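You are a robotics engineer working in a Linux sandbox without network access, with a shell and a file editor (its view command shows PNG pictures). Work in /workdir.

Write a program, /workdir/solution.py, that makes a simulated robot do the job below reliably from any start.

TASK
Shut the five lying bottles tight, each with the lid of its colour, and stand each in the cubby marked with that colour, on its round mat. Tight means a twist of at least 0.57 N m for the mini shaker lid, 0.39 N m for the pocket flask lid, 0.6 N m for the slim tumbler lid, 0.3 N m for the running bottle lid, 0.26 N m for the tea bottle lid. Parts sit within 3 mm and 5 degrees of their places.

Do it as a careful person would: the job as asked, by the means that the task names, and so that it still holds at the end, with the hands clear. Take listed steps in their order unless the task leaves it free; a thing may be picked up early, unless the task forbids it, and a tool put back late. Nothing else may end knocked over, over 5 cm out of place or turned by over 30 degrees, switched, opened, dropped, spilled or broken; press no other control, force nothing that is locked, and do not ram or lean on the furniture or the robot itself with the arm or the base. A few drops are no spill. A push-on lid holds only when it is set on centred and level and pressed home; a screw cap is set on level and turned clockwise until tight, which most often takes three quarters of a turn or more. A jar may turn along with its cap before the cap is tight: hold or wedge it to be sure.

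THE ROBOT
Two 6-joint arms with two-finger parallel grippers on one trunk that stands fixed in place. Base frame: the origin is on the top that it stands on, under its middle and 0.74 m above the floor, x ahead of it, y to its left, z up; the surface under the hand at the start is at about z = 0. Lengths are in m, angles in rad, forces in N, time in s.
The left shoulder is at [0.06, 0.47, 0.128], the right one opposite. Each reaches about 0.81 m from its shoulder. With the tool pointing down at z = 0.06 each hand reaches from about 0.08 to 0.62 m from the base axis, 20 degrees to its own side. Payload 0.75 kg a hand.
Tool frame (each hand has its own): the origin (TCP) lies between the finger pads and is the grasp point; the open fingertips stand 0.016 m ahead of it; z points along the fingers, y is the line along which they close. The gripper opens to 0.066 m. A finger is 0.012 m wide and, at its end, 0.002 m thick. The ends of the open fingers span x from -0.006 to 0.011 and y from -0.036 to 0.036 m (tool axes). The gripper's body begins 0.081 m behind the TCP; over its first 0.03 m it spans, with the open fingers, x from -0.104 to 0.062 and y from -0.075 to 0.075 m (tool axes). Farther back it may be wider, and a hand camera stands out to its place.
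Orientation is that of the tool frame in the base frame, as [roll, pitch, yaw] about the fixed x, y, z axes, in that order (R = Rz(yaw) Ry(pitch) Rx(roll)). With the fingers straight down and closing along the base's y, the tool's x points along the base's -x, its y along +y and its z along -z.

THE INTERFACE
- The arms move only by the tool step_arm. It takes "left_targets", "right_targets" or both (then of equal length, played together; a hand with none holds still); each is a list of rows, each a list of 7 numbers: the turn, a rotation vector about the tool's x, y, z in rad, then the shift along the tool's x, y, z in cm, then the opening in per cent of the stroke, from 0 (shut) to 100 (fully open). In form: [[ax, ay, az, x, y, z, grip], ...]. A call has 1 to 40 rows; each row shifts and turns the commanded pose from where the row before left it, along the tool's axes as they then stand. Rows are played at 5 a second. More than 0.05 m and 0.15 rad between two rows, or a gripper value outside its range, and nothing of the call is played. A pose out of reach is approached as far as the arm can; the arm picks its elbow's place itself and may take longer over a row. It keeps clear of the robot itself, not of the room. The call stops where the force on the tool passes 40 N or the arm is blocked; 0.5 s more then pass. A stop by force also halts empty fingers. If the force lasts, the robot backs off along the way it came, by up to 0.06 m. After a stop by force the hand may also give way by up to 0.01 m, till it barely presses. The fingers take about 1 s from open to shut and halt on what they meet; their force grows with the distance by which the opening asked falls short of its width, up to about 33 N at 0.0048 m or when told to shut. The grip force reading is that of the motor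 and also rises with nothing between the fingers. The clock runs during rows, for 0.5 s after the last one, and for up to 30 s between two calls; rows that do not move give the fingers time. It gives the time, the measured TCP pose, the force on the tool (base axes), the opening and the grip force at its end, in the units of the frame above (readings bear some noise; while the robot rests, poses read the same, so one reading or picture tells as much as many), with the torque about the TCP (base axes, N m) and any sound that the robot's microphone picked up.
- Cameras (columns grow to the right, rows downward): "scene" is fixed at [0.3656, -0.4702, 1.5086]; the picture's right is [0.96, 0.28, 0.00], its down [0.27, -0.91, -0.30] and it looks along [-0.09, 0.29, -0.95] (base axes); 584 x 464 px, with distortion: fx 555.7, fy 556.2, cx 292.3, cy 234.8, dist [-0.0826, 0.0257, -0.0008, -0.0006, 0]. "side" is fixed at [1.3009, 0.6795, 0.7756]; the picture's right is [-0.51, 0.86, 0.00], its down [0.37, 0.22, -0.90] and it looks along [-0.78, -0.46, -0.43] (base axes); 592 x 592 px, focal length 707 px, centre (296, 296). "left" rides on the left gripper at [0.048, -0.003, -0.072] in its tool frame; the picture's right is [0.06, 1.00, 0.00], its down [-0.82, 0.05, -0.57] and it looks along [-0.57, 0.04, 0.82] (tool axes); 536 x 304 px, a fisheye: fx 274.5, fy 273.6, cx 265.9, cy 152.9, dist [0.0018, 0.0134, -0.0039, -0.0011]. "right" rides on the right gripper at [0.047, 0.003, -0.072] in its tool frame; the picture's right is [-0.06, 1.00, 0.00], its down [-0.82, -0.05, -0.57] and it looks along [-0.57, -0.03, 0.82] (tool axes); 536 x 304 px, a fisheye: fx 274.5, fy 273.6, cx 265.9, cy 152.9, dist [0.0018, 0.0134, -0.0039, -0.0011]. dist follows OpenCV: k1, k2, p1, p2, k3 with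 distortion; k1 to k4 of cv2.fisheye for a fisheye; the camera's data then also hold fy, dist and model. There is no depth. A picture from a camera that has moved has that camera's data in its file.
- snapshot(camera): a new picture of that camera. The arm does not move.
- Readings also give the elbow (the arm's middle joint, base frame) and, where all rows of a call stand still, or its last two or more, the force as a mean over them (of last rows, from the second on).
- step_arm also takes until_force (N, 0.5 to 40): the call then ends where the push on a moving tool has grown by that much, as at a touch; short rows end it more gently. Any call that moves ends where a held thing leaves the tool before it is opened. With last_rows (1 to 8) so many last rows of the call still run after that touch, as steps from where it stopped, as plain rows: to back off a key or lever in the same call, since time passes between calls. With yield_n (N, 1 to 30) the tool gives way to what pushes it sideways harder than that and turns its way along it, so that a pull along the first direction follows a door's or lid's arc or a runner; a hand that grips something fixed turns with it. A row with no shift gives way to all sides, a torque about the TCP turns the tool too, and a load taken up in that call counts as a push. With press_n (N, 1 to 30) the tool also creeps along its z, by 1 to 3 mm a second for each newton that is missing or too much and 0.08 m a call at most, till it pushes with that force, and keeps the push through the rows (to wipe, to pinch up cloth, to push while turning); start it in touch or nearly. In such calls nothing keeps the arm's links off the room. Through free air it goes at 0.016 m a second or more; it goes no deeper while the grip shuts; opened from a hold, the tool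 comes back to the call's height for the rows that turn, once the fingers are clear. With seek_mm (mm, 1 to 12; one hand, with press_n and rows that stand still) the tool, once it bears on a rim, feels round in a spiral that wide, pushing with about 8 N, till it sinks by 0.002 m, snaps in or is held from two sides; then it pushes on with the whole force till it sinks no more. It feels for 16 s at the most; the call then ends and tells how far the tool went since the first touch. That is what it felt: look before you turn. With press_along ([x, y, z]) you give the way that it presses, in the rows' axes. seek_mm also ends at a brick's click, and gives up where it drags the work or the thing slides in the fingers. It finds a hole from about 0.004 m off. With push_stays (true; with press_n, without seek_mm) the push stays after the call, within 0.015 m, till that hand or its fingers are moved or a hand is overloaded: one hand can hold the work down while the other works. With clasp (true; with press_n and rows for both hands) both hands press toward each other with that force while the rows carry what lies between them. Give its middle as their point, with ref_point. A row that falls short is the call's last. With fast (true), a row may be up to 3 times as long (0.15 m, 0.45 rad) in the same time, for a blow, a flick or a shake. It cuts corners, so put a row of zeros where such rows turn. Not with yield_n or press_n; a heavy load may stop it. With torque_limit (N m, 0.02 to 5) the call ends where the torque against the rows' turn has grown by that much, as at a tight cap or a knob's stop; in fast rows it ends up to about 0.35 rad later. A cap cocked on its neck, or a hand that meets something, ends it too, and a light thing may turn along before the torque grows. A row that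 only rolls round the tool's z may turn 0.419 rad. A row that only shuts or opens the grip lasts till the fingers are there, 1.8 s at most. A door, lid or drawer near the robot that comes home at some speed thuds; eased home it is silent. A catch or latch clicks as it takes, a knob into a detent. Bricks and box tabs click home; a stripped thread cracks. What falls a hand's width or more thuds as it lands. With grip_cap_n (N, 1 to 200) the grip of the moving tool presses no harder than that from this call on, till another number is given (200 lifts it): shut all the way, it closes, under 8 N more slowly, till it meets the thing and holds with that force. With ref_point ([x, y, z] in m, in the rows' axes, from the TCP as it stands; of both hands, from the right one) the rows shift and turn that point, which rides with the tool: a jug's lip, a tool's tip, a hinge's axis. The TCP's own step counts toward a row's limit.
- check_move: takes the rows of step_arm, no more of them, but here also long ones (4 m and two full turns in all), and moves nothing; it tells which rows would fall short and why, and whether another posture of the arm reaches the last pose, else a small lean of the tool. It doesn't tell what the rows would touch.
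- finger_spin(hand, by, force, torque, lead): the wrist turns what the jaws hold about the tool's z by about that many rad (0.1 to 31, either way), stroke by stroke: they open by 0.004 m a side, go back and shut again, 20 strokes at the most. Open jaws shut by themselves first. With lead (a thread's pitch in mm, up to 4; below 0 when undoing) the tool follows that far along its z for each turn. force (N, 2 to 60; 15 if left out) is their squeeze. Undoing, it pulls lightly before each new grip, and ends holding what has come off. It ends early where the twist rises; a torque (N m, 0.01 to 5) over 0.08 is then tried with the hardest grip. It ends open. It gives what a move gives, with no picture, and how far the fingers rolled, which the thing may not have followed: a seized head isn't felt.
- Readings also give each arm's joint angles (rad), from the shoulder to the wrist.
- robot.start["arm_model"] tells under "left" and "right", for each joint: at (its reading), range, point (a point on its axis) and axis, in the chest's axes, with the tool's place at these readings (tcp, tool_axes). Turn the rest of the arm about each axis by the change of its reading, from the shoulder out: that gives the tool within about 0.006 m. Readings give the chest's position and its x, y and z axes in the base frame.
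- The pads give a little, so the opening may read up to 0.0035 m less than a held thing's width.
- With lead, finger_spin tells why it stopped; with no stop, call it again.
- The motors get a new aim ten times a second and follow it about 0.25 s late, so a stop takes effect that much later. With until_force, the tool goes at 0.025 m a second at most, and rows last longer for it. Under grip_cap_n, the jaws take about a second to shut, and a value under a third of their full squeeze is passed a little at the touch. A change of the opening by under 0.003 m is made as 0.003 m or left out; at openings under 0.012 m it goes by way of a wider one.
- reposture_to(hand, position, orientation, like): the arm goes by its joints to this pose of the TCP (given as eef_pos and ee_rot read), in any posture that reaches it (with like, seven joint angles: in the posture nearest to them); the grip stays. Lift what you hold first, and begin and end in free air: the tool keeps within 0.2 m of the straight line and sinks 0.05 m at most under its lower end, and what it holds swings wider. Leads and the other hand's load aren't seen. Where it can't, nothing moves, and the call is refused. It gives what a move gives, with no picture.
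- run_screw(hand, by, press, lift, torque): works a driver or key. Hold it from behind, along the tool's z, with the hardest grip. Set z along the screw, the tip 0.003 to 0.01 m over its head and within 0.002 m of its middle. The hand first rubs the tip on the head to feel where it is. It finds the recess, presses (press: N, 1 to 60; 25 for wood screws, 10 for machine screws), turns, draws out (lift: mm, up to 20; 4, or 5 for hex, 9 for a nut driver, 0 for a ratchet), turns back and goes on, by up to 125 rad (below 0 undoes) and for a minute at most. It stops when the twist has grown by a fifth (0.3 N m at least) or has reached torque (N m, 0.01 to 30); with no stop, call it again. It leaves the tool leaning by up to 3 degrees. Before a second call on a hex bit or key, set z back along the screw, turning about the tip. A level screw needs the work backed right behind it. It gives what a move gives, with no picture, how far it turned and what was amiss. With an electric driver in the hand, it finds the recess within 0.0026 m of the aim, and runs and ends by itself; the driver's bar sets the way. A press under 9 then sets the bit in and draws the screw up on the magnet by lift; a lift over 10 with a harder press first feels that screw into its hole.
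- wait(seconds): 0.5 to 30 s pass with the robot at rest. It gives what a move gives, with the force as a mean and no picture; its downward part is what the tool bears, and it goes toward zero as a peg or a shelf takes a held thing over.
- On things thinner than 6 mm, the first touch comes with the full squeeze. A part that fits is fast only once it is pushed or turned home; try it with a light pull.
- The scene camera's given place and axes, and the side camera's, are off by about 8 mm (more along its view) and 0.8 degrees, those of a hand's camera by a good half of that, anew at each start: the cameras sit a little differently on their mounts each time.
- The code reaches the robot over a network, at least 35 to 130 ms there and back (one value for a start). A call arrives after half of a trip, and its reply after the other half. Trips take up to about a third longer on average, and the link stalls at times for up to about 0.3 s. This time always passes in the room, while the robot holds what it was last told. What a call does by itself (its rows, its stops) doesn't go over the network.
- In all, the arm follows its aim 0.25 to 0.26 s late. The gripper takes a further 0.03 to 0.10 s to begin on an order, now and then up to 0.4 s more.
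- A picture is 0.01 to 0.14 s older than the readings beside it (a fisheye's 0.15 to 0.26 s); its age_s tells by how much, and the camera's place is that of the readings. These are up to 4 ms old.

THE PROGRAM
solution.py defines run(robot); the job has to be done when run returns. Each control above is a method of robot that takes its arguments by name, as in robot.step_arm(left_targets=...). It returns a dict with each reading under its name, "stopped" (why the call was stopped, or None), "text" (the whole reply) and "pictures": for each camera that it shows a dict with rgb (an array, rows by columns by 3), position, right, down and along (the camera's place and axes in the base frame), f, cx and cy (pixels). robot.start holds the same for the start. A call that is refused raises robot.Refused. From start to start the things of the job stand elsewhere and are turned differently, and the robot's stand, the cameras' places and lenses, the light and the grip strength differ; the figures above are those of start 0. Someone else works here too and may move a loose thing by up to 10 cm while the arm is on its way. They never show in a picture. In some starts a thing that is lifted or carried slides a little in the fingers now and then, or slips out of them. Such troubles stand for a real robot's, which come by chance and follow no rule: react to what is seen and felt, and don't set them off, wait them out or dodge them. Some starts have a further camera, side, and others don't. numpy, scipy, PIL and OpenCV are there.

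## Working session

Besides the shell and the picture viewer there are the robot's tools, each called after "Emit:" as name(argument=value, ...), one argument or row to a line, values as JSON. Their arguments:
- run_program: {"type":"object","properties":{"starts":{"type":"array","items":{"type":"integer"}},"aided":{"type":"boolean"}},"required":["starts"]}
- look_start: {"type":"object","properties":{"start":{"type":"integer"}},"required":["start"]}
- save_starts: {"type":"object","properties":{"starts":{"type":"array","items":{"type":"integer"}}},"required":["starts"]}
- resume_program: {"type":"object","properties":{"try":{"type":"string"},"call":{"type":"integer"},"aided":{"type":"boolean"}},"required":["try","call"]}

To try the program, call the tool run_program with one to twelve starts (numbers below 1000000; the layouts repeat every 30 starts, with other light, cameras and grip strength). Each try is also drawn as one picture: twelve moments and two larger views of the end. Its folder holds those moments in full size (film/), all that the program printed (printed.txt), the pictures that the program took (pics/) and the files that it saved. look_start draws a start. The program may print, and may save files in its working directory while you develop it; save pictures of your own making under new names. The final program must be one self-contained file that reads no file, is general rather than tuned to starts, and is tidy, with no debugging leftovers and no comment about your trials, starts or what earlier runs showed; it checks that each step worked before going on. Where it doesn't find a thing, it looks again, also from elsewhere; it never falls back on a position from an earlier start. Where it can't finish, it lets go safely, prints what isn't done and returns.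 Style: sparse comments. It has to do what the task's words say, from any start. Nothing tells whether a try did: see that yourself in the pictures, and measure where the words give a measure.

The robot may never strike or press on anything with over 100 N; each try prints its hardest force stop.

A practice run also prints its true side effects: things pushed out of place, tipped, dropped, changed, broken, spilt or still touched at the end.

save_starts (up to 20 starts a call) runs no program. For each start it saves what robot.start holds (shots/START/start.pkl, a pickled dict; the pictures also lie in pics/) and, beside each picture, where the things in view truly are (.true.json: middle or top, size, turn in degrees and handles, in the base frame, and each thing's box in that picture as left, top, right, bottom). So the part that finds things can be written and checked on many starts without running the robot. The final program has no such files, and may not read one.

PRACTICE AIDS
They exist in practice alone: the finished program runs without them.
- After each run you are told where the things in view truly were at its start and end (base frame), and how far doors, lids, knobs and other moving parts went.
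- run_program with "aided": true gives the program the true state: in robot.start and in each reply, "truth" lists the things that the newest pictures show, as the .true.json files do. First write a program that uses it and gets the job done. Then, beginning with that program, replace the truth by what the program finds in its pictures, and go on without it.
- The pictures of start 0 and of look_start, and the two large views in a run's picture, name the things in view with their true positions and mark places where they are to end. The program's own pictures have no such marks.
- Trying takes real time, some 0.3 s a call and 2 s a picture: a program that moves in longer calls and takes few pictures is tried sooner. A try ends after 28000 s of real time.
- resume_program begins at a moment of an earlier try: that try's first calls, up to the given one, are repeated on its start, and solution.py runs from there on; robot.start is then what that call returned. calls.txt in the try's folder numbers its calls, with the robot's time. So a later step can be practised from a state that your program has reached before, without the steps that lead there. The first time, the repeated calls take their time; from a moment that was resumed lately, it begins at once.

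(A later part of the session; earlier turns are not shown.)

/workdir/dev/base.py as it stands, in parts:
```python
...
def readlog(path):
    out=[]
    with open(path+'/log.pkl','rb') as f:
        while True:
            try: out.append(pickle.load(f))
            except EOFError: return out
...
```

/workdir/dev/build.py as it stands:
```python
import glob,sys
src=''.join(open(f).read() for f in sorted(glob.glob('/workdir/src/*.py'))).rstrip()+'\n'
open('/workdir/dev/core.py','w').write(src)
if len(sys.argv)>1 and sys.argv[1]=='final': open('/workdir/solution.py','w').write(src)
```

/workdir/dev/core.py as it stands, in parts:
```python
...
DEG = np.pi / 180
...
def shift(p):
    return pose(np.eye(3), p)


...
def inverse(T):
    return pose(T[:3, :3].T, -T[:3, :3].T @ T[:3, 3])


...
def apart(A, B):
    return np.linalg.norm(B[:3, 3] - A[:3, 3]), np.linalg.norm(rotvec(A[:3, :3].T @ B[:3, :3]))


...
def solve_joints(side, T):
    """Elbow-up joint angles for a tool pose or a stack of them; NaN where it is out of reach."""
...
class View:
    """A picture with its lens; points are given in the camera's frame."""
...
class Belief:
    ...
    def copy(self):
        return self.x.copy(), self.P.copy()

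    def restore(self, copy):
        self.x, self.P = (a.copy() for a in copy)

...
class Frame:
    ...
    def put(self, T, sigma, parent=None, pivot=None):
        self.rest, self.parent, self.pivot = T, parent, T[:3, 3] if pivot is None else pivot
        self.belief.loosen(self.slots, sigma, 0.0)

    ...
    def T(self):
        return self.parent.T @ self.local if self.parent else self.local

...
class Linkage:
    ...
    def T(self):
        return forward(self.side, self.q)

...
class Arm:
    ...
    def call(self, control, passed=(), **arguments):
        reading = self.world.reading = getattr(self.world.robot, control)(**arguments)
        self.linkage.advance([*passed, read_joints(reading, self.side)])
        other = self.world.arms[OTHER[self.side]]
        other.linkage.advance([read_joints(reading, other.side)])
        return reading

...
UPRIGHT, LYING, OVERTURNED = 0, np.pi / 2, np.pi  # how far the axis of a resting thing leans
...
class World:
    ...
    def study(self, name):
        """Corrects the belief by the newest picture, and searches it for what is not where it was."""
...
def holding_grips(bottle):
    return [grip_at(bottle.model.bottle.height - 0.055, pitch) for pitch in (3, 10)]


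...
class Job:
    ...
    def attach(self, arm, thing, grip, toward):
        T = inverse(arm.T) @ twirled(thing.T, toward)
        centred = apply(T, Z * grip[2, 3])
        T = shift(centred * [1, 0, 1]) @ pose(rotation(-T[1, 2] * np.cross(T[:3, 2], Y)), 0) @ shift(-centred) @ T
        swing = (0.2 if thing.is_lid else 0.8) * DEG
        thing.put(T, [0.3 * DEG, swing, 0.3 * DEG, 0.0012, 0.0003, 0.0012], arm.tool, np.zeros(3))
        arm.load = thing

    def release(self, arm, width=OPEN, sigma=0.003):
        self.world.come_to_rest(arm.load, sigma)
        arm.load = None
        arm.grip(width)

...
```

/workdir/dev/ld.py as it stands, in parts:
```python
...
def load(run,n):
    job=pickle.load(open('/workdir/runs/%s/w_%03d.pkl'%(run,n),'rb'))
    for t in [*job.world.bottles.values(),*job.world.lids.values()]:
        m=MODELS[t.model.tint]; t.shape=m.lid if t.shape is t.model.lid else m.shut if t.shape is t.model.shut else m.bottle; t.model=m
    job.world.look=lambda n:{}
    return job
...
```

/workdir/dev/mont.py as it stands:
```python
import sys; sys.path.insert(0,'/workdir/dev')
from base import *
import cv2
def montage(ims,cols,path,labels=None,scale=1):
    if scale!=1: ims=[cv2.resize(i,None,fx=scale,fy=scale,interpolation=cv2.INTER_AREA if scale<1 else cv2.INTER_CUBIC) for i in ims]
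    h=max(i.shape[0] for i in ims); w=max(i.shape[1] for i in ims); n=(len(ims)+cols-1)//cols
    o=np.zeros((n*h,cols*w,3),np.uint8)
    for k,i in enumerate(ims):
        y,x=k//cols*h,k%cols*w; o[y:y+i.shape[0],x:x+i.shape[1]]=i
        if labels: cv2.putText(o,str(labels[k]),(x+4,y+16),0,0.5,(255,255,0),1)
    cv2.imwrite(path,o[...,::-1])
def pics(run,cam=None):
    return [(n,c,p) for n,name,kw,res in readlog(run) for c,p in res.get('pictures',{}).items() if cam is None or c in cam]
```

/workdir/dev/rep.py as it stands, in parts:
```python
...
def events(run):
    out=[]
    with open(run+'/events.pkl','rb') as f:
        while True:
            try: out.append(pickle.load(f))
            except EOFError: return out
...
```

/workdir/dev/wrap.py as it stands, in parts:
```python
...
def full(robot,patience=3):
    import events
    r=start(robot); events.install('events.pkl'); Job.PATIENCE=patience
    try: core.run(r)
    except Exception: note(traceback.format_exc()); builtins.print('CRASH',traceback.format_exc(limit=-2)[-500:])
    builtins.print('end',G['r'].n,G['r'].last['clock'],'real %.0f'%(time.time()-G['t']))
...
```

View /workdir/pics/m1.png

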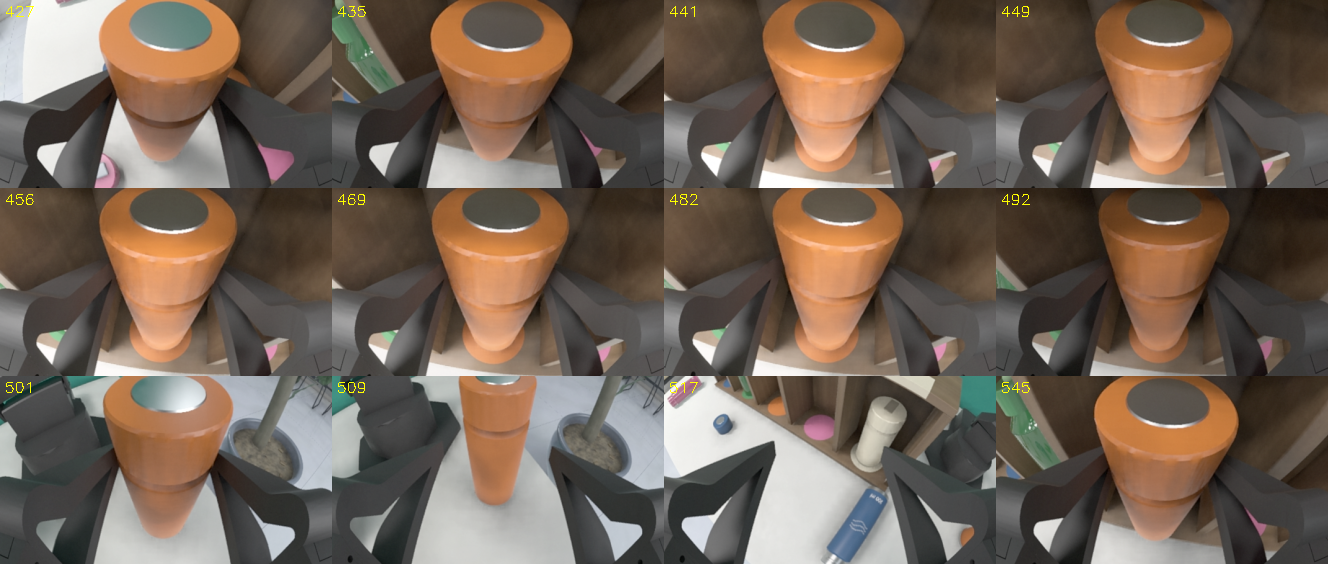

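View /workdir/pics/m.png

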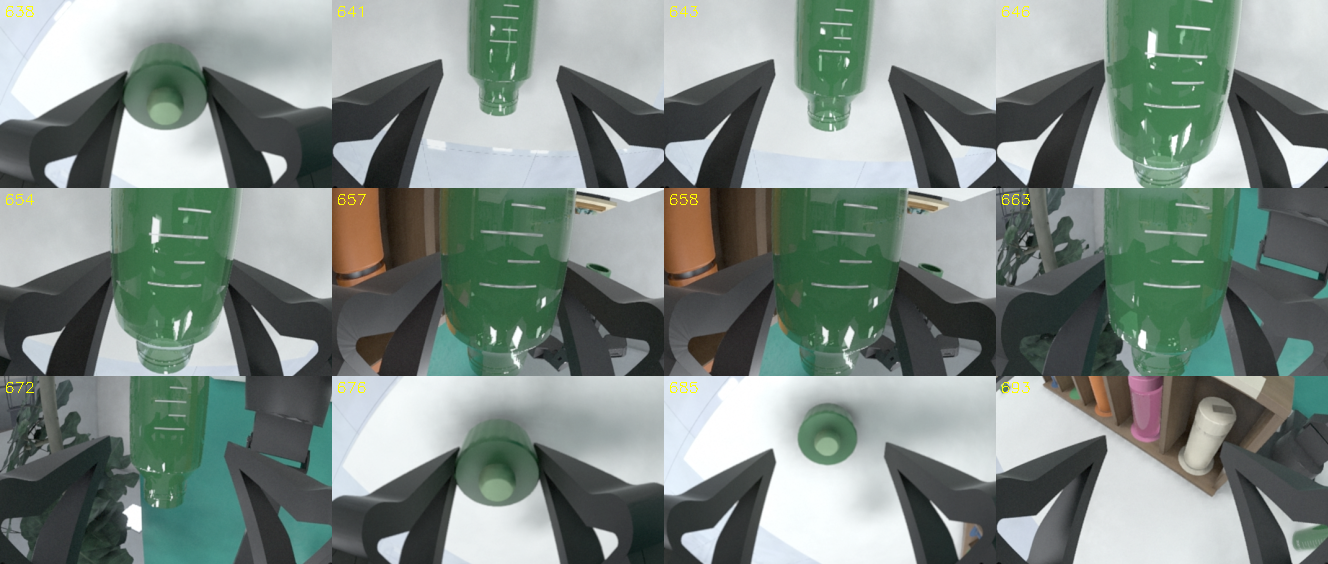

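```bash
cd /workdir/dev; python3 - <<'EOF'
import glob,re,collections
G=collections.defaultdict(list)
for f in sorted(glob.glob('/workdir/runs/03[4-8]_*/debug.txt')):
    for l in open(f):
        p=l.split()
        if len(p)>3 and p[1]=='look':
            for m in re.finditer(r'(\w+)\*:(\d+)/(\d+)',l):
                s,a=int(m[2]),int(m[3])
                if s+a>25: G[m[1]].append((round(a/(s+.1),2),s,a,f.split('/')[-2][-5:],p[0]))
for k,v in sorted(G.items()): print(k,len(v),sorted(v,reverse=True)[:5])
EOF
grep -c "" /dev/null; awk '$1>=500 && $1<=560 && $2=="look"' ../runs/038_start70022/debug.txt | grep "gr\*" | cut -c1-150; grep "gr\*" ../runs/038_start70022/debug.txt | cut -c1-150
```

```text
bl 109 [(0.14, 49, 7, '60018', '51'), (0.08, 52, 4, '60013', '313'), (0.05, 55, 3, '70020', '298'), (0.05, 37, 2, '62031', '528'), (0.04, 56, 2, '62016', '461')]
blL 161 [(0.06, 111, 7, '62031', '477'), (0.05, 83, 4, '61043', '268'), (0.04, 73, 3, '62021', '224'), (0.03, 115, 3, '70022', '308'), (0.03, 87, 3, '62036', '207')]
blS 248 [(0.04, 165, 6, '62014', '257'), (0.04, 142, 5, '60028', '256'), (0.04, 140, 6, '61043', '325'), (0.04, 135, 5, '60029', '114'), (0.03, 163, 5, '61043', '322')]
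cr 115 [(0.3, 30, 9, '62025', '325'), (0.28, 25, 7, '62021', '473'), (0.24, 54, 13, '60023', '46'), (0.24, 21, 5, '62025', '327'), (0.23, 56, 13, '62025', '309')]
crL 156 [(0.17, 48, 8, '60018', '180'), (0.13, 53, 7, '60025', '203'), (0.12, 49, 6, '60023', '65'), (0.11, 46, 5, '62016', '189'), (0.11, 46, 5, '60019', '191')]
crS 282 [(0.11, 65, 7, '61043', '145'), (0.11, 64, 7, '61043', '142'), (0.09, 98, 9, '62010', '546'), (0.04, 105, 4, '61044', '377'), (0.04, 56, 2, '61043', '101')]
gr 88 [(0.16, 62, 10, '62010', '628'), (0.16, 55, 9, '60012', '551'), (0.14, 73, 10, '62036', '638'), (0.14, 56, 8, '61044', '610'), (0.13, 71, 9, '62016', '622')]
grL 215 [(0.79, 48, 38, '62019', '34'), (0.16, 57, 9, '62016', '585'), (0.12, 84, 10, '61028', '585'), (0.12, 52, 6, '61044', '575'), (0.12, 43, 5, '61043', '193')]
grS 307 [(15.85, 4, 65, '60029', '571'), (15.85, 4, 65, '60029', '570'), (15.85, 4, 65, '60029', '567'), (15.85, 4, 65, '60029', '566'), (0.23, 51, 12, '60029', '607')]
or 129 [(0.12, 51, 6, '62014', '50'), (0.09, 57, 5, '60011', '47'), (0.08, 37, 3, '60018', '358'), (0.08, 37, 3, '60018', '328'), (0.07, 54, 4, '60029', '320')]
orL 156 [(0.05, 99, 5, '60018', '330'), (0.04, 97, 4, '62016', '343'), (0.04, 92, 4, '61022', '67'), (0.03, 111, 3, '61023', '263'), (0.03, 95, 3, '60012', '288')]
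orS 341 [(0.08, 131, 10, '61022', '126'), (0.07, 138, 9, '62027', '248'), (0.07, 135, 9, '62036', '115'), (0.07, 131, 9, '62025', '127'), (0.06, 143, 8, '70020', '248')]
pi 96 [(0.24, 37, 9, '60028', '601'), (0.22, 60, 13, '62010', '247'), (0.21, 57, 12, '60029', '614'), (0.19, 47, 9, '60002', '456'), (0.16, 76, 12, '60025', '47')]
piL 204 [(0.22, 78, 17, '60029', '569'), (0.22, 73, 16, '60029', '710'), (0.19, 64, 12, '60002', '522'), (0.15, 74, 11, '60028', '584'), (0.15, 65, 10, '70013', '544')]
piS 257 [(0.15, 68, 10, '62027', '132'), (0.15, 65, 10, '62027', '125'), (0.14, 66, 9, '62021', '409'), (0.13, 113, 15, '61022', '530'), (0.13, 70, 9, '61043', '797')]
0
619 look left d0.0 gr*:72/0(3,0,1) 
621 look left d0.0 gr*:54/5(6,1,1) 
634 look right d0.6 rack:25/1 gr*:22/0(6,0,1) grL*:45/1(5,-1,1) 
636 look right d1.4 rack:33/0 gr*:21/0(7,1,2) grL*:45/0(6,-0,-0) 
642 look right d0.7 rack:34/0 gr*:18/0(7,1,3) grL*:45/0(6,0,0) 
```

```bash
cd /workdir/dev; cat > g1.py <<'EOF'
from rep import *
from mont import montage
import json
def pic(n):
    p=json.load(open('/workdir/runs/037_start70022/pics/%d_left.json'%n)); p['rgb']=cv2.imread('/workdir/runs/037_start70022/pics/%d_left.png'%n)[...,::-1].copy(); return p
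from ld import load
import glob
n0=max(int(f[-7:-4]) for f in glob.glob('/workdir/runs/038_start70022/w_*.pkl') if int(f[-7:-4])<605)
ims=[]
for grip_i in (0,1):
    job=load('038_start70022',n0); w=job.world; a=w.arms['left']; b=w.bottles['green']; cam=w.cameras['left']
    grip=holding_grips(b)[grip_i]; b.put(inverse(grip),[.3*DEG,.8*DEG,.3*DEG,.0012,.0003,.0012],a.tool,np.zeros(3)); a.load=b
    for n in (654,657,658,663):
        p=pic(n); v=View(p,w.views['left'].white); w.views['left']=v
        a.linkage.read=solve_joints('left',v.stated@inverse(cam.rest)); w.reading['left_width']=.05
        L=b.local; S=w.study('left'); s=S[b]
        print(grip_i,n,'sup %.0f ag %.0f of %d'%(s.support,s.against,s.count),np.array(apart(inverse(L),inverse(b.local)))*[1000,1/DEG],'z',b.T[2,3].round(3))
        im=p['rgb'].copy()
        for (x,y),su,m in zip(s.pixels,s.sure,s.miss): cv2.circle(im,(int(x+.5),int(y+.5)),2,(90,90,255) if su<.3 else (0,255,0) if abs(m)<2.4*s.noise else (255,0,0),-1)
        ims.append(im[:,100:440])
montage(ims,4,'/workdir/pics/m.png')
EOF
OMP_NUM_THREADS=1 python3 g1.py
```

```text
0 654 sup 84 ag 2 of 100 [1.66 5.07] z 0.053
0 657 sup 62 ag 2 of 90 [5.59 2.96] z 0.025
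0 658 sup 58 ag 3 of 89 [0.03 0.14] z 0.025
0 663 sup 68 ag 8 of 86 [0.5  0.35] z 0.022
1 654 sup 83 ag 3 of 101 [1.68 1.06] z 0.052
1 657 sup 25 ag 50 of 99 [0. 0.] z 0.027
1 658 sup 56 ag 6 of 90 [5.83 2.77] z 0.024
1 663 sup 67 ag 7 of 88 [0.44 0.27] z 0.022
```

View /workdir/pics/m.png

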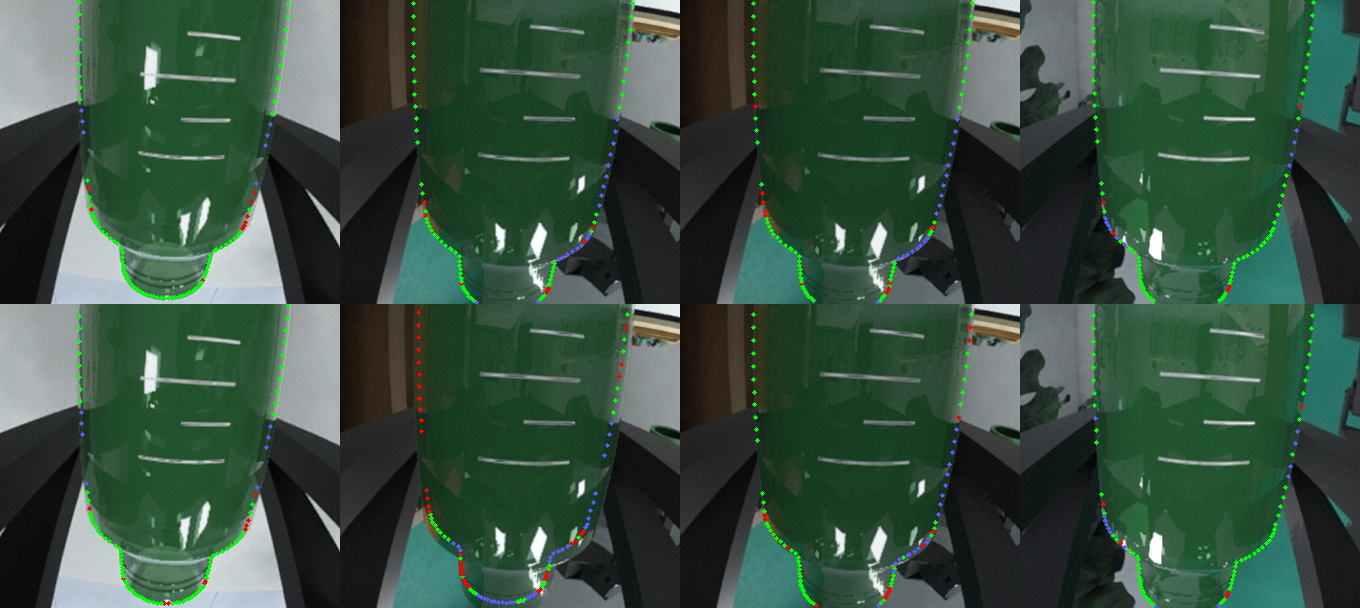

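```bash
cd /workdir/dev; sed -i "s/,'z',b.T\[2,3\].round(3))/,'shift in tool',((b.local@inverse(L))[:3,3]*1000).round(1),(rotvec((b.local@inverse(L))[:3,:3])\/DEG).round(1),'down',(-a.T[2,:3]).round(2))/" g1.py; OMP_NUM_THREADS=1 python3 g1.py; grep -h "  slip" ../runs/03[0-8]_*/debug.txt | awk '{print $3,$4,$5,$6}' | sort | tr '\n' ';' | cut -c1-2500
```

```text
0 654 sup 84 ag 2 of 100 [1.66 5.07] shift in tool [0.6 0.  1.6] [-0.  -5.1  0. ] down [-0.18 -0.    0.98]
0 657 sup 62 ag 2 of 90 [5.59 2.96] shift in tool [ 3.1 -0.2 -4.6] [ 0.  -2.9 -0.3] down [ 0.99 -0.    0.17]
0 658 sup 58 ag 3 of 89 [0.03 0.14] shift in tool [-0. -0.  0.] [-0.1 -0.1 -0.1] down [ 0.99 -0.    0.17]
0 663 sup 68 ag 8 of 86 [0.5  0.35] shift in tool [ 0.4  0.  -0.3] [-0.4 -0.   0. ] down [ 0.99 -0.01  0.16]
1 654 sup 83 ag 3 of 101 [1.68 1.06] shift in tool [1.1 0.  1.3] [-0.   1.1  0. ] down [-0.18 -0.    0.98]
1 657 sup 25 ag 50 of 99 [0. 0.] shift in tool [0. 0. 0.] [0. 0. 0.] down [ 0.99 -0.    0.17]
1 658 sup 56 ag 6 of 90 [5.83 2.77] shift in tool [ 4.  -0.2 -4.2] [ 0.  -2.7 -0.4] down [ 0.99 -0.    0.17]
1 663 sup 67 ag 7 of 88 [0.44 0.27] shift in tool [-0.1  0.  -0.4] [-0.   0.2  0.1] down [ 0.99 -0.01  0.16]
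bl [0.5 2.5] ;bl [0.9 0.9] ;bl [1.3 2.6] ;bl [1.4 3. ];bl [1.6 1.7] ;bl [1.6 3.3] ;bl [2.6 2.5] ;bl [2.7 0.3] ;bl [2.7 1.8] ;bl [3.3 0.5] ;blL [3.4 1.5] ;blL [3.4 3. ];blL [6. 1.] ;blL [8.2 7. ];blS [0.7 3.3] ;blS [0.8 0.1] ;blS [1.4 1. ];blS [1.7 3.1] ;blS [20.2 8.5] ;cr [1.8 1.9] ;cr [3.8 2.3] ;cr [3.8 2.4] ;cr [3.8 2.8] ;cr [4. 0.6] ;cr [5.3 3.3] ;cr [5.5 2.4] ;crL [2. 0.4] ;crL [2.3 0.6] ;crL [2.6 0.3] ;crL [2.7 0.7] ;crL [2.9 3.3] ;crS [ 4.1 23.5];crS [1.9 2.5] ;crS [2. 4.4] ;crS [3.3 3.8] ;crS [3.9 3.4] ;crS [33.4 4.4] ;crS [4.8 0.8] ;gr [2.2 0.7] ;gr [2.4 0.6] ;gr [2.9 0.8] ;gr [3. 0.7] ;gr [3.1 1.6] ;gr [3.2 0.3] ;gr [3.4 0.2] ;gr [3.4 0.3] ;gr [3.4 0.3] ;gr [3.4 1.1] ;gr [3.7 0.4] ;gr [3.7 1. ];gr [4. 0.1] ;gr [4.1 0.7] ;gr [4.1 0.8] ;gr [4.1 2.2] ;gr [4.4 0.4] ;gr [5.1 1.6] ;gr [5.3 2.6] ;gr [5.9 3.4] ;gr [6.9 1.3] ;gr [7.5 4.2] ;gr [7.7 4.2] ;grL [2.2 1.2] ;grL [2.8 8.2] ;grL [2.9 3.1] ;grL [3.6 7.3] ;grL [5.8 0.2] ;grS [0.2 0.6] ;grS [0.3 0.5] ;grS [0.5 0.1] ;grS [0.6 1.5] ;grS [0.7 1.2] ;grS [0.8 0.1] ;grS [1. 1.3] ;grS [1. 1.6] ;grS [1.1 1.3] ;grS [1.3 1.3] ;grS [1.3 1.7] ;grS [1.4 1.5] ;grS [1.5 2.1] ;grS [1.9 0.6] ;grS [2. 0.4] ;grS [2.2 0.9] ;grS [2.8 1. ];grS [21.8 4.2] ;grS [25.2 6.3] ;grS [3.1 0.4] ;grS [4. 1.5] ;grS [5.4 0.1] ;grS [5.8 0.3] ;grS [5.8 3.8] ;or [2.9 1.8] ;or [3.1 0.7] ;or [3.1 0.9] ;or [5. 2.2] ;orL [3. 3.4] ;orL [3.3 0.5] ;orL [4.3 1.9] ;orL [4.6 4.2] ;orS [0.3 2.1] ;orS [0.5 0. ];orS [1.2 1.4] ;orS [1.2 4.3] ;orS [1.8 2.9] ;orS [1.8 3.9] ;orS [2.5 0.7] ;orS [32.1 4.4] ;orS [5.5 0.8] ;pi [1.4 1. ];pi [1.5 2.1] ;pi [10.8 2.5] ;pi [2.4 1.2] ;pi [2.7 0.8] ;pi [2.9 0.4] ;pi [3. 1.] ;pi [3.1 0.9] ;pi [3.2 0.4] ;pi [3.7 0.5] ;pi [3.8 1.5] ;pi [3.9 1.5] ;pi [4. 2.8] ;pi [4.1 1.4] ;pi [4.2 0.6] ;pi [4.6 1. ];pi [6. 1.7] ;pi [6.7 1.5] ;pi [7.4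 0.4] ;pi [7.9 1.8] ;pi [7.9 1.9] ;pi [8.7 4. ];piL [0.4 3.5] ;piL [1.7 2.9] ;piL [2.1 4.8] ;piL [2.7 1.8] ;piL [3.7 8.5] ;piL [4.1 0.9] ;piS [ 2.8 26.7];piS [0.4 0.8] ;piS [0.9 3.4] ;piS [0.9 4.1] ;piS [1.8 0.2] ;piS [12.3 1.9] ;piS [12.7 1.7] ;piS [14.6 0.3] ;piS [14.7 1.9] ;piS [14.8 1.8] ;piS [15.6 3.5] ;piS [16.2 3.4] ;piS [16.5 3.6] ;piS [6.1 8.6] ;
```

```bash
cd /workdir/dev; for f in solution_032.py solution_035.py solution_036.py; do echo $f; grep -A7 "def slips" $f; done; cat sl2.py | head -40
```

```text
solution_032.py
    def slips(self):
        """Poses in the hand to which it may have slid or swung."""
        T, down = self.local, unit(-self.parent.T[2, :3] * [1, 0, 1])
        slides = [shift(slide * down) @ T for slide in np.arange(0, 0.045, 0.007)]
        return slides + [turn(1, swing) @ T for swing in (-0.45, -0.28, -0.12, 0.12, 0.28, 0.45)]

    def slip_to(self, T, askew):
        self.put(T, [askew, max(askew, 2.5 * DEG), askew, 0.003, 0.0003, 0.003], self.parent, np.zeros(3))
solution_035.py
    def slips(self):
        """Poses in the hand to which it may have slid or swung."""
        T, down = self.local, unit(-self.parent.T[2, :3] * [1, 0, 1])
        slides = [shift(slide * down) @ T for slide in np.arange(0, 0.045, 0.007)]
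        return slides + [turn(1, swing) @ T for swing in (-0.45, -0.28, -0.12, 0.12, 0.28, 0.45)]

    def slip_to(self, T, askew):
        self.put(T, [askew, max(askew, 2.5 * DEG), askew, 0.003, 0.0003, 0.003], self.parent, np.zeros(3))
solution_036.py
    def slips(self):
        """Poses in the hand to which it may have slid or swung."""
        T, down = self.local, unit(-self.parent.T[2, :3] * [1, 0, 1])
        slides = [shift(slide * down) @ T for slide in np.arange(0, 0.045, 0.007)]
        return slides + [turn(1, swing) @ T for swing in (-0.45, -0.28, -0.12, 0.12, 0.28, 0.45)]

    def slip_to(self, T, askew):
        self.put(T, [askew, max(askew, 2.5 * DEG), askew, 0.003, 0.0003, 0.003], self.parent, np.zeros(3))
from rep import *
for name in sys.argv[1].split(','):
    run='/workdir/runs/'+name; L={n:res for n,k,kw,res in readlog(run)}; held={}
    for e in events(run):
        if e[0]=='attach': held[e[2]]=[MODELS[e[3][0]].name+' lid'*e[3][1],e[1],None]
        elif e[0]=='release': held.pop(e[2],0)
        elif e[0]=='centre' and e[2] not in SIDE: held={k:v for k,v in held.items() if 'lid' not in v[0]}
        elif e[0]=='call' and e[2] in held:
            side=e[2]; r=L[e[1]]; h=held[side]; t={t['name']:t for t in r.get('truth',[])}.get(h[0])
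            if t:
                p=apply(inverse(read_pose(r,side)),np.array(t['centre']))*1000; z=t['centre'][2]
                if h[2] is not None and np.linalg.norm(p-h[2])>(16 if e[1]-h[1]<9 and 'lid' not in h[0] and h[3]<.06 else 9): print(name,e[1],side,h[0],'since',h[1],(p-h[2]).round(),'z %.3f>%.3f'%(h[3],z))
                h[2:]=p,z
```

```bash
cd /workdir/dev; cat > so5.py <<'EOF'
"""replays the start of shut steps; at the look over the station, falsifies the bottle's place in the hand and sees if it is found again"""
from rep import *
from ld import load
import glob,os
SH=[(4,-4),(7,-4),(2,-6),(10,-5)]
def one(name):
    run='/workdir/runs/'+name; L={n:res for n,k,kw,res in readlog(run)}; E=events(run); out=[]
    lines=[l.split() for l in open(run+'/debug.txt') if l[0].isdigit()]; Arm.grip=lambda s,width:None
    for i,p in enumerate(lines):
        if p[1:3]!=['STEP','shut']: continue
        a=int(p[0]); job=load(name,a-1); w=job.world; lids=w.lids; t=next(x for t,x in w.bottles.items() if t[:2]==p[3][:2])
        k0=next(k for k,e in enumerate(E) if e[0]=='snap' and e[1]==a)
        for e in E[k0:]:
            if e[0]=='flags': continue
            kind,n=e[:2]
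            if n>a+70: break
            if kind=='call':
                class Rb:
                    def go(s): return L[n]
                w.robot=Rb(); w.arms[e[2]].call('go',e[3])
            elif kind=='snap': w.views[e[2]]=View(L[n]['pictures'][e[2]],w.views[e[2]].white)
            elif kind=='attach':
                x=(lids if e[3][1] else w.bottles)[e[3][0]]; x.found=True; job.attach(w.arms[e[2]],x,e[4],e[5])
            elif kind=='release':
                if w.arms[e[2]].load: job.release(w.arms[e[2]],sigma=e[3])
            elif kind=='study':
                if t.parent and t.lean==UPRIGHT:
                    def go(change):
                        saved=w.belief.copy(); st=[(x,dict(vars(x))) for x in [*w.bottles.values(),*w.lids.values()]]
                        t.rest=change@t.rest; S=w.study(e[2]).get(t); Lc=t.local
                        w.belief.restore(saved)
                        for x,d in st: vars(x).update(d)
                        return Lc,S
                    L0,S0=go(np.eye(4)); t.rest=L0@inverse(t.local)@t.rest; res=[]
                    for x,z in SH:
                        Lc,S=go(shift([-x/1000,0,-z/1000])); res.append((np.linalg.norm((Lc-L0)[:3,3])*1000,S.support>max(1.1*S.against,.15*S.count-5)))
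                    out.append((p[3],res)); break
                w.study(e[2])
    return out
if __name__=='__main__':
    from multiprocessing import Pool
    runs=sorted(os.path.basename(d) for p in sys.argv[1].split(',') for d in glob.glob('/workdir/runs/'+p))
    R=sum(Pool(2).map(one,runs,1),[])
    for c in ('pi','bl','cr','gr','or'):
        a=np.array([x[1] for x in R if x[0]==c]); print(c,len(a),'lost',(a[...,1]==0).sum(0),'foot off >3mm',(a[...,0]>3).sum(0),'max',a[...,0].max(0))
EOF
time OMP_NUM_THREADS=1 timeout 570 python3 so5.py '038_*,036_start6201*'
```

```text
pi 8 lost [0 0 0 0] foot off >3mm [1 1 1 2] max [ 3.43  3.57  3.56 10.15]
bl 8 lost [0 0 0 0] foot off >3mm [0 0 0 0] max [1.54 1.53 2.67 1.97]
cr 8 lost [0 0 0 0] foot off >3mm [0 0 0 0] max [0.63 0.64 0.64 0.68]
gr 8 lost [0 0 0 0] foot off >3mm [3 3 2 2] max [4.3  3.86 4.33 4.06]
or 8 lost [0 0 0 0] foot off >3mm [1 1 1 1] max [3.62 3.55 3.14 3.49]
real	3m29.155s
user	6m48.587s
sys	0m1.838s
```

```bash
cd /workdir; cd dev; python3 build.py; OMP_NUM_THREADS=1 python3 sim.py 0 | cut -c1-200; cd ..; cat > solution.py <<'EOF'
import sys; sys.path.insert(0,'/workdir/dev')
from wrap import *
def run(robot): full(robot,4)
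EOF
```

```text
0 [0.2135, 0.05] OK calls 364 t 746 cpu 49 shut P>, shelve P<, shut O>, shelve O<, shut B<, shelve B>, shut C>, shelve C<, move Gl>, shut G<, shelve G>
```

Emit:
run_program(
  starts=[71014,71015,71016,71017,71018,71019,71020,71021,71022,71023,71024,71025],
  aided=true,
)

```text
start 71014: the program ran to its end; ended at 1513 s after 767 calls; force stops 0; side effects: none; picture: runs/040_start71014/film.png
truly, at the start (base frame, m): mini shaker middle [0.383, -0.379, 0.028], turned 82.0 degrees; pocket flask middle [0.387, 0.357, 0.024], turned 90.0 degrees; slim tumbler middle [0.371, -0.183, 0.027], turned 86.0 degrees; running bottle middle [0.405, 0.519, 0.027], turned 81.0 degrees; tea bottle middle [0.375, -0.275, 0.026], turned 85.0 degrees; mini shaker lid middle [0.483, 0.068, 0.015], turned 85.0 degrees; pocket flask lid middle [0.376, -0.051, 0.016], turned 92.0 degrees; slim tumbler lid middle [0.386, 0.149, 0.014], turned 83.0 degrees; running bottle lid middle [0.372, 0.072, 0.018], turned 78.0 degrees; tea bottle lid middle [0.462, 0.239, 0.014], turned 86.0 degrees
truly, at the end (base frame, m): mini shaker middle [0.215, 0.178, 0.085], turned 141.0 degrees; pocket flask middle [0.213, -0.207, 0.091], turned 43.0 degrees; slim tumbler middle [0.215, 0.306, 0.08], turned 110.0 degrees; running bottle middle [0.213, -0.078, 0.091], turned 50.0 degrees; tea bottle middle [0.213, 0.049, 0.087], turned 140.0 degrees; mini shaker lid middle [0.215, 0.178, 0.156], turned 27.0 degrees; pocket flask lid middle [0.213, -0.207, 0.17], turned -47.0 degrees; slim tumbler lid middle [0.215, 0.306, 0.145], turned 129.0 degrees; running bottle lid middle [0.213, -0.078, 0.172], turned -30.0 degrees; tea bottle lid middle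 [0.213, 0.049, 0.16], turned 89.0 degrees
end 767 1512.5 real 4365

start 71015: the program ran to its end; ended at 1491 s after 797 calls; force stops 0; side effects: none; picture: runs/040_start71015/film.png
truly, at the start (base frame, m): mini shaker middle [0.339, -0.427, 0.028], turned 88.0 degrees; pocket flask middle [0.399, 0.293, 0.024], turned 90.0 degrees; slim tumbler middle [0.355, -0.2, 0.027], turned 83.0 degrees; running bottle middle [0.41, 0.376, 0.027], turned 92.0 degrees; tea bottle middle [0.416, -0.321, 0.026], turned 88.0 degrees; mini shaker lid middle [0.39, 0.027, 0.015], turned 91.0 degrees; pocket flask lid middle [0.389, -0.114, 0.016], turned 92.0 degrees; slim tumbler lid middle [0.389, 0.13, 0.014], turned 80.0 degrees; running bottle lid middle [0.46, -0.069, 0.018], turned 89.0 degrees; tea bottle lid middle [0.479, 0.196, 0.014], turned 89.0 degrees
truly, at the end (base frame, m): mini shaker middle [0.214, 0.127, 0.085], turned 101.0 degrees; pocket flask middle [0.214, -0.257, 0.091], turned -3.0 degrees; slim tumbler middle [0.214, 0.256, 0.08], turned 142.0 degrees; running bottle middle [0.214, -0.128, 0.091], turned 22.0 degrees; tea bottle middle [0.214, -0.002, 0.087], turned -90.0 degrees; mini shaker lid middle [0.214, 0.127, 0.156], turned -148.0 degrees; pocket flask lid middle [0.214, -0.257, 0.17], turned 32.0 degrees; slim tumbler lid middle [0.214, 0.256, 0.145], turned -126.0 degrees; running bottle lid middle [0.214, -0.128, 0.172], turned -66.0 degrees; tea bottle lid middle [0.214, -0.002, 0.16], turned 103.0 degrees
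end 797 1491.0 real 4499

start 71016: the program ran to its end; ended at 1359 s after 722 calls; force stops 0; side effects: none; picture: runs/040_start71016/film.png
truly, at the start (base frame, m): mini shaker middle [0.353, -0.421, 0.028], turned 88.0 degrees; pocket flask middle [0.336, 0.293, 0.024], turned 94.0 degrees; slim tumbler middle [0.313, -0.191, 0.027], turned 87.0 degrees; running bottle middle [0.32, 0.434, 0.027], turned 78.0 degrees; tea bottle middle [0.317, -0.298, 0.026], turned 92.0 degrees; mini shaker lid middle [0.4, 0.034, 0.015], turned 91.0 degrees; pocket flask lid middle [0.35, -0.115, 0.016], turned 96.0 degrees; slim tumbler lid middle [0.323, 0.141, 0.014], turned 84.0 degrees; running bottle lid middle [0.265, -0.011, 0.018], turned 75.0 degrees; tea bottle lid middle [0.339, 0.222, 0.014], turned 93.0 degrees
truly, at the end (base frame, m): mini shaker middle [0.166, 0.128, 0.085], turned 127.0 degrees; pocket flask middle [0.164, -0.257, 0.091], turned 46.0 degrees; slim tumbler middle [0.164, 0.255, 0.08], turned 140.0 degrees; running bottle middle [0.164, -0.127, 0.091], turned 53.0 degrees; tea bottle middle [0.164, 0.0, 0.087], turned 140.0 degrees; mini shaker lid middle [0.166, 0.128, 0.156], turned -120.0 degrees; pocket flask lid middle [0.164, -0.257, 0.17], turned 114.0 degrees; slim tumbler lid middle [0.164, 0.255, 0.145], turned -5.0 degrees; running bottle lid middle [0.164, -0.127, 0.172], turned -117.0 degrees; tea bottle lid middle [0.164, 0.0, 0.16], turned 151.0 degrees
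end 722 1359.4 real 4204

start 71017: the program ran to its end; ended at 1248 s after 679 calls; force stops 0; side effects: none; picture: runs/040_start71017/film.png
truly, at the start (base frame, m): mini shaker middle [0.272, -0.411, 0.028], turned 77.0 degrees; pocket flask middle [0.367, 0.317, 0.024], turned 86.0 degrees; slim tumbler middle [0.314, -0.211, 0.027], turned 85.0 degrees; running bottle middle [0.309, 0.437, 0.027], turned 85.0 degrees; tea bottle middle [0.374, -0.303, 0.026], turned 101.0 degrees; mini shaker lid middle [0.408, 0.026, 0.015], turned 80.0 degrees; pocket flask lid middle [0.328, -0.089, 0.016], turned 88.0 degrees; slim tumbler lid middle [0.336, 0.12, 0.014], turned 82.0 degrees; running bottle lid middle [0.303, -0.011, 0.018], turned 82.0 degrees; tea bottle lid middle [0.318, 0.215, 0.014], turned 102.0 degrees
truly, at the end (base frame, m): mini shaker middle [0.165, 0.129, 0.085], turned 154.0 degrees; pocket flask middle [0.163, -0.256, 0.091], turned 44.0 degrees; slim tumbler middle [0.164, 0.257, 0.08], turned 161.0 degrees; running bottle middle [0.164, -0.128, 0.091], turned 52.0 degrees; tea bottle middle [0.164, 0.0, 0.087], turned -89.0 degrees; mini shaker lid middle [0.165, 0.129, 0.156], turned 65.0 degrees; pocket flask lid middle [0.163, -0.256, 0.17], turned -45.0 degrees; slim tumbler lid middle [0.164, 0.257, 0.145], turned -115.0 degrees; running bottle lid middle [0.164, -0.128, 0.172], turned -142.0 degrees; tea bottle lid middle [0.164, 0.0, 0.16], turned -113.0 degrees
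end 679 1248.1 real 3895

start 71018: the program ran to its end; ended at 1379 s after 719 calls; force stops 0; side effects: none; picture: runs/040_start71018/film.png
truly, at the start (base frame, m): mini shaker middle [0.325, -0.472, 0.028], turned 95.0 degrees; pocket flask middle [0.37, 0.3, 0.024], turned 87.0 degrees; slim tumbler middle [0.426, -0.198, 0.027], turned 85.0 degrees; running bottle middle [0.341, 0.45, 0.027], turned 101.0 degrees; tea bottle middle [0.388, -0.302, 0.026], turned 84.0 degrees; mini shaker lid middle [0.316, -0.014, 0.015], turned 98.0 degrees; pocket flask lid middle [0.333, -0.106, 0.016], turned 89.0 degrees; slim tumbler lid middle [0.448, 0.133, 0.014], turned 82.0 degrees; running bottle lid middle [0.461, 0.018, 0.018], turned 98.0 degrees; tea bottle lid middle [0.479, 0.211, 0.014], turned 85.0 degrees
truly, at the end (base frame, m): mini shaker middle [0.214, 0.128, 0.085], turned 140.0 degrees; pocket flask middle [0.213, -0.257, 0.091], turned 20.0 degrees; slim tumbler middle [0.215, 0.256, 0.08], turned 131.0 degrees; running bottle middle [0.213, -0.128, 0.091], turned 29.0 degrees; tea bottle middle [0.215, 0.0, 0.087], turned -91.0 degrees; mini shaker lid middle [0.214, 0.128, 0.156], turned -170.0 degrees; pocket flask lid middle [0.213, -0.257, 0.17], turned -167.0 degrees; slim tumbler lid middle [0.215, 0.256, 0.145], turned 179.0 degrees; running bottle lid middle [0.213, -0.128, 0.172], turned 40.0 degrees; tea bottle lid middle [0.215, 0.0, 0.16], turned -73.0 degrees
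end 719 1379.3 real 4312

start 71019: the program ran to its end; ended at 1631 s after 861 calls; force stops 0; side effects: none; picture: runs/040_start71019/film.png
truly, at the start (base frame, m): mini shaker middle [0.431, -0.362, 0.028], turned 93.0 degrees; pocket flask middle [0.392, 0.345, 0.024], turned 81.0 degrees; slim tumbler middle [0.429, -0.134, 0.027], turned 99.0 degrees; running bottle middle [0.329, 0.492, 0.027], turned 87.0 degrees; tea bottle middle [0.402, -0.263, 0.026], turned 87.0 degrees; mini shaker lid middle [0.439, 0.096, 0.015], turned 96.0 degrees; pocket flask lid middle [0.314, -0.055, 0.016], turned 83.0 degrees; slim tumbler lid middle [0.371, 0.193, 0.014], turned 96.0 degrees; running bottle lid middle [0.342, 0.044, 0.018], turned 84.0 degrees; tea bottle lid middle [0.474, 0.253, 0.014], turned 88.0 degrees
truly, at the end (base frame, m): mini shaker middle [0.215, 0.177, 0.085], turned 123.0 degrees; pocket flask middle [0.213, -0.206, 0.091], turned 17.0 degrees; slim tumbler middle [0.215, 0.305, 0.08], turned 110.0 degrees; running bottle middle [0.213, -0.079, 0.091], turned 76.0 degrees; tea bottle middle [0.215, 0.05, 0.087], turned 136.0 degrees; mini shaker lid middle [0.215, 0.177, 0.156], turned -57.0 degrees; pocket flask lid middle [0.213, -0.206, 0.17], turned -161.0 degrees; slim tumbler lid middle [0.215, 0.305, 0.145], turned -142.0 degrees; running bottle lid middle [0.213, -0.079, 0.172], turned 72.0 degrees; tea bottle lid middle [0.215, 0.05, 0.16], turned 90.0 degrees
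end 861 1630.6 real 4816

start 71020: the program ran to its end; ended at 1230 s after 706 calls; force stops 0; side effects: none; picture: runs/040_start71020/film.png
truly, at the start (base frame, m): mini shaker middle [0.277, -0.398, 0.028], turned 86.0 degrees; pocket flask middle [0.406, 0.313, 0.024], turned 85.0 degrees; slim tumbler middle [0.393, -0.194, 0.027], turned 98.0 degrees; running bottle middle [0.37, 0.428, 0.027], turned 87.0 degrees; tea bottle middle [0.422, -0.32, 0.026], turned 92.0 degrees; mini shaker lid middle [0.347, 0.055, 0.015], turned 89.0 degrees; pocket flask lid middle [0.359, -0.092, 0.016], turned 87.0 degrees; slim tumbler lid middle [0.341, 0.135, 0.014], turned 95.0 degrees; running bottle lid middle [0.384, -0.02, 0.018], turned 84.0 degrees; tea bottle lid middle [0.443, 0.201, 0.014], turned 93.0 degrees
truly, at the end (base frame, m): mini shaker middle [0.213, 0.128, 0.085], turned 141.0 degrees; pocket flask middle [0.213, -0.257, 0.091], turned 34.0 degrees; slim tumbler middle [0.214, 0.255, 0.08], turned 101.0 degrees; running bottle middle [0.213, -0.128, 0.091], turned 23.0 degrees; tea bottle middle [0.214, -0.002, 0.087], turned 108.0 degrees; mini shaker lid middle [0.213, 0.128, 0.156], turned -120.0 degrees; pocket flask lid middle [0.213, -0.257, 0.17], turned -89.0 degrees; slim tumbler lid middle [0.214, 0.255, 0.145], turned -100.0 degrees; running bottle lid middle [0.213, -0.128, 0.172], turned -63.0 degrees; tea bottle lid middle [0.214, -0.002, 0.16], turned -133.0 degrees
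end 706 1230.1 real 3908

start 71021: the program ran to its end; ended at 1300 s after 687 calls; force stops 0; side effects: none; picture: runs/040_start71021/film.png
truly, at the start (base frame, m): mini shaker middle [0.266, -0.346, 0.028], turned 82.0 degrees; pocket flask middle [0.412, 0.339, 0.024], turned 92.0 degrees; slim tumbler middle [0.438, -0.147, 0.027], turned 88.0 degrees; running bottle middle [0.349, 0.464, 0.027], turned 93.0 degrees; tea bottle middle [0.368, -0.253, 0.026], turned 85.0 degrees; mini shaker lid middle [0.366, 0.1, 0.015], turned 85.0 degrees; pocket flask lid middle [0.417, -0.069, 0.016], turned 94.0 degrees; slim tumbler lid middle [0.442, 0.185, 0.014], turned 85.0 degrees; running bottle lid middle [0.409, 0.02, 0.018], turned 90.0 degrees; tea bottle lid middle [0.456, 0.261, 0.014], turned 86.0 degrees
truly, at the end (base frame, m): mini shaker middle [0.214, 0.177, 0.085], turned 108.0 degrees; pocket flask middle [0.214, -0.206, 0.091], turned 71.0 degrees; slim tumbler middle [0.214, 0.305, 0.08], turned 122.0 degrees; running bottle middle [0.215, -0.078, 0.091], turned 49.0 degrees; tea bottle middle [0.214, 0.049, 0.087], turned 130.0 degrees; mini shaker lid middle [0.214, 0.177, 0.156], turned -156.0 degrees; pocket flask lid middle [0.214, -0.206, 0.17], turned 77.0 degrees; slim tumbler lid middle [0.214, 0.305, 0.145], turned -141.0 degrees; running bottle lid middle [0.215, -0.078, 0.172], turned 169.0 degrees; tea bottle lid middle [0.214, 0.049, 0.16], turned 150.0 degrees
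end 687 1300.4 real 3983

start 71022: the program ran to its end; ended at 1272 s after 704 calls; force stops 0; side effects: none; picture: runs/040_start71022/film.png
truly, at the start (base frame, m): mini shaker middle [0.295, -0.416, 0.028], turned 85.0 degrees; pocket flask middle [0.392, 0.289, 0.024], turned 93.0 degrees; slim tumbler middle [0.403, -0.211, 0.027], turned 87.0 degrees; running bottle middle [0.435, 0.399, 0.027], turned 87.0 degrees; tea bottle middle [0.431, -0.311, 0.026], turned 93.0 degrees; mini shaker lid middle [0.371, 0.035, 0.015], turned 88.0 degrees; pocket flask lid middle [0.404, -0.119, 0.016], turned 95.0 degrees; slim tumbler lid middle [0.415, 0.121, 0.014], turned 84.0 degrees; running bottle lid middle [0.448, -0.049, 0.018], turned 84.0 degrees; tea bottle lid middle [0.445, 0.209, 0.014], turned 94.0 degrees
truly, at the end (base frame, m): mini shaker middle [0.213, 0.128, 0.085], turned 135.0 degrees; pocket flask middle [0.213, -0.256, 0.091], turned 19.0 degrees; slim tumbler middle [0.215, 0.257, 0.08], turned 136.0 degrees; running bottle middle [0.214, -0.128, 0.091], turned 39.0 degrees; tea bottle middle [0.215, 0.002, 0.087], turned 141.0 degrees; mini shaker lid middle [0.213, 0.128, 0.156], turned -136.0 degrees; pocket flask lid middle [0.213, -0.256, 0.17], turned -144.0 degrees; slim tumbler lid middle [0.215, 0.257, 0.145], turned -139.0 degrees; running bottle lid middle [0.214, -0.128, 0.172], turned -36.0 degrees; tea bottle lid middle [0.215, 0.002, 0.16], turned 173.0 degrees
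end 704 1272.3 real 3968

start 71023: the program ran to its end; ended at 1311 s after 693 calls; force stops 0; side effects: none; picture: runs/040_start71023/film.png
truly, at the start (base frame, m): mini shaker middle [0.426, -0.437, 0.028], turned 88.0 degrees; pocket flask middle [0.412, 0.283, 0.024], turned 86.0 degrees; slim tumbler middle [0.412, -0.198, 0.027], turned 94.0 degrees; running bottle middle [0.299, 0.386, 0.027], turned 96.0 degrees; tea bottle middle [0.433, -0.334, 0.026], turned 91.0 degrees; mini shaker lid middle [0.477, 0.018, 0.015], turned 91.0 degrees; pocket flask lid middle [0.375, -0.123, 0.016], turned 88.0 degrees; slim tumbler lid middle [0.382, 0.133, 0.014], turned 91.0 degrees; running bottle lid middle [0.382, -0.054, 0.018], turned 93.0 degrees; tea bottle lid middle [0.468, 0.186, 0.014], turned 92.0 degrees
truly, at the end (base frame, m): mini shaker middle [0.215, 0.128, 0.085], turned 140.0 degrees; pocket flask middle [0.214, -0.256, 0.091], turned 12.0 degrees; slim tumbler middle [0.216, 0.257, 0.08], turned 119.0 degrees; running bottle middle [0.213, -0.128, 0.091], turned 23.0 degrees; tea bottle middle [0.214, 0.001, 0.087], turned -106.0 degrees; mini shaker lid middle [0.215, 0.128, 0.156], turned -58.0 degrees; pocket flask lid middle [0.214, -0.256, 0.17], turned 29.0 degrees; slim tumbler lid middle [0.216, 0.257, 0.145], turned -136.0 degrees; running bottle lid middle [0.213, -0.128, 0.172], turned -129.0 degrees; tea bottle lid middle [0.214, 0.001, 0.16], turned -82.0 degrees
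end 693 1310.9 real 3994

start 71024: the program ran to its end; ended at 1457 s after 784 calls; force stops 0; side effects: none; picture: runs/040_start71024/film.png
truly, at the start (base frame, m): mini shaker middle [0.346, -0.463, 0.028], turned 104.0 degrees; pocket flask middle [0.316, 0.312, 0.024], turned 94.0 degrees; slim tumbler middle [0.367, -0.195, 0.027], turned 85.0 degrees; running bottle middle [0.331, 0.45, 0.027], turned 100.0 degrees; tea bottle middle [0.358, -0.301, 0.026], turned 98.0 degrees; mini shaker lid middle [0.271, -0.012, 0.015], turned 107.0 degrees; pocket flask lid middle [0.329, -0.096, 0.016], turned 96.0 degrees; slim tumbler lid middle [0.392, 0.136, 0.014], turned 82.0 degrees; running bottle lid middle [0.441, 0.016, 0.018], turned 97.0 degrees; tea bottle lid middle [0.325, 0.219, 0.014], turned 99.0 degrees
truly, at the end (base frame, m): mini shaker middle [0.164, 0.129, 0.085], turned 122.0 degrees; pocket flask middle [0.164, -0.257, 0.091], turned 28.0 degrees; slim tumbler middle [0.164, 0.256, 0.08], turned 160.0 degrees; running bottle middle [0.164, -0.128, 0.091], turned 39.0 degrees; tea bottle middle [0.165, -0.001, 0.087], turned -98.0 degrees; mini shaker lid middle [0.164, 0.129, 0.156], turned 104.0 degrees; pocket flask lid middle [0.164, -0.257, 0.17], turned 9.0 degrees; slim tumbler lid middle [0.164, 0.256, 0.145], turned -153.0 degrees; running bottle lid middle [0.164, -0.128, 0.172], turned 38.0 degrees; tea bottle lid middle [0.165, -0.001, 0.16], turned 22.0 degrees
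end 784 1457.0 real 4368

start 71025: the program ran to its end; ended at 1302 s after 695 calls; force stops 0; side effects: none; picture: runs/040_start71025/film.png
truly, at the start (base frame, m): mini shaker middle [0.37, -0.393, 0.028], turned 91.0 degrees; pocket flask middle [0.332, 0.304, 0.024], turned 87.0 degrees; slim tumbler middle [0.299, -0.219, 0.027], turned 95.0 degrees; running bottle middle [0.379, 0.426, 0.027], turned 90.0 degrees; tea bottle middle [0.383, -0.321, 0.026], turned 92.0 degrees; mini shaker lid middle [0.393, 0.063, 0.015], turned 94.0 degrees; pocket flask lid middle [0.3, -0.103, 0.016], turned 89.0 degrees; slim tumbler lid middle [0.268, 0.111, 0.014], turned 92.0 degrees; running bottle lid middle [0.418, -0.021, 0.018], turned 87.0 degrees; tea bottle lid middle [0.41, 0.199, 0.014], turned 93.0 degrees
truly, at the end (base frame, m): mini shaker middle [0.165, 0.127, 0.085], turned 125.0 degrees; pocket flask middle [0.165, -0.256, 0.091], turned 82.0 degrees; slim tumbler middle [0.164, 0.256, 0.08], turned 134.0 degrees; running bottle middle [0.163, -0.127, 0.091], turned 42.0 degrees; tea bottle middle [0.163, 0.0, 0.087], turned -91.0 degrees; mini shaker lid middle [0.165, 0.127, 0.156], turned 0.0 degrees; pocket flask lid middle [0.165, -0.256, 0.17], turned -105.0 degrees; slim tumbler lid middle [0.164, 0.256, 0.145], turned -124.0 degrees; running bottle lid middle [0.163, -0.127, 0.172], turned 30.0 degrees; tea bottle lid middle [0.163, 0.0, 0.16], turned -33.0 degrees
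end 695 1301.9 real 4071
```

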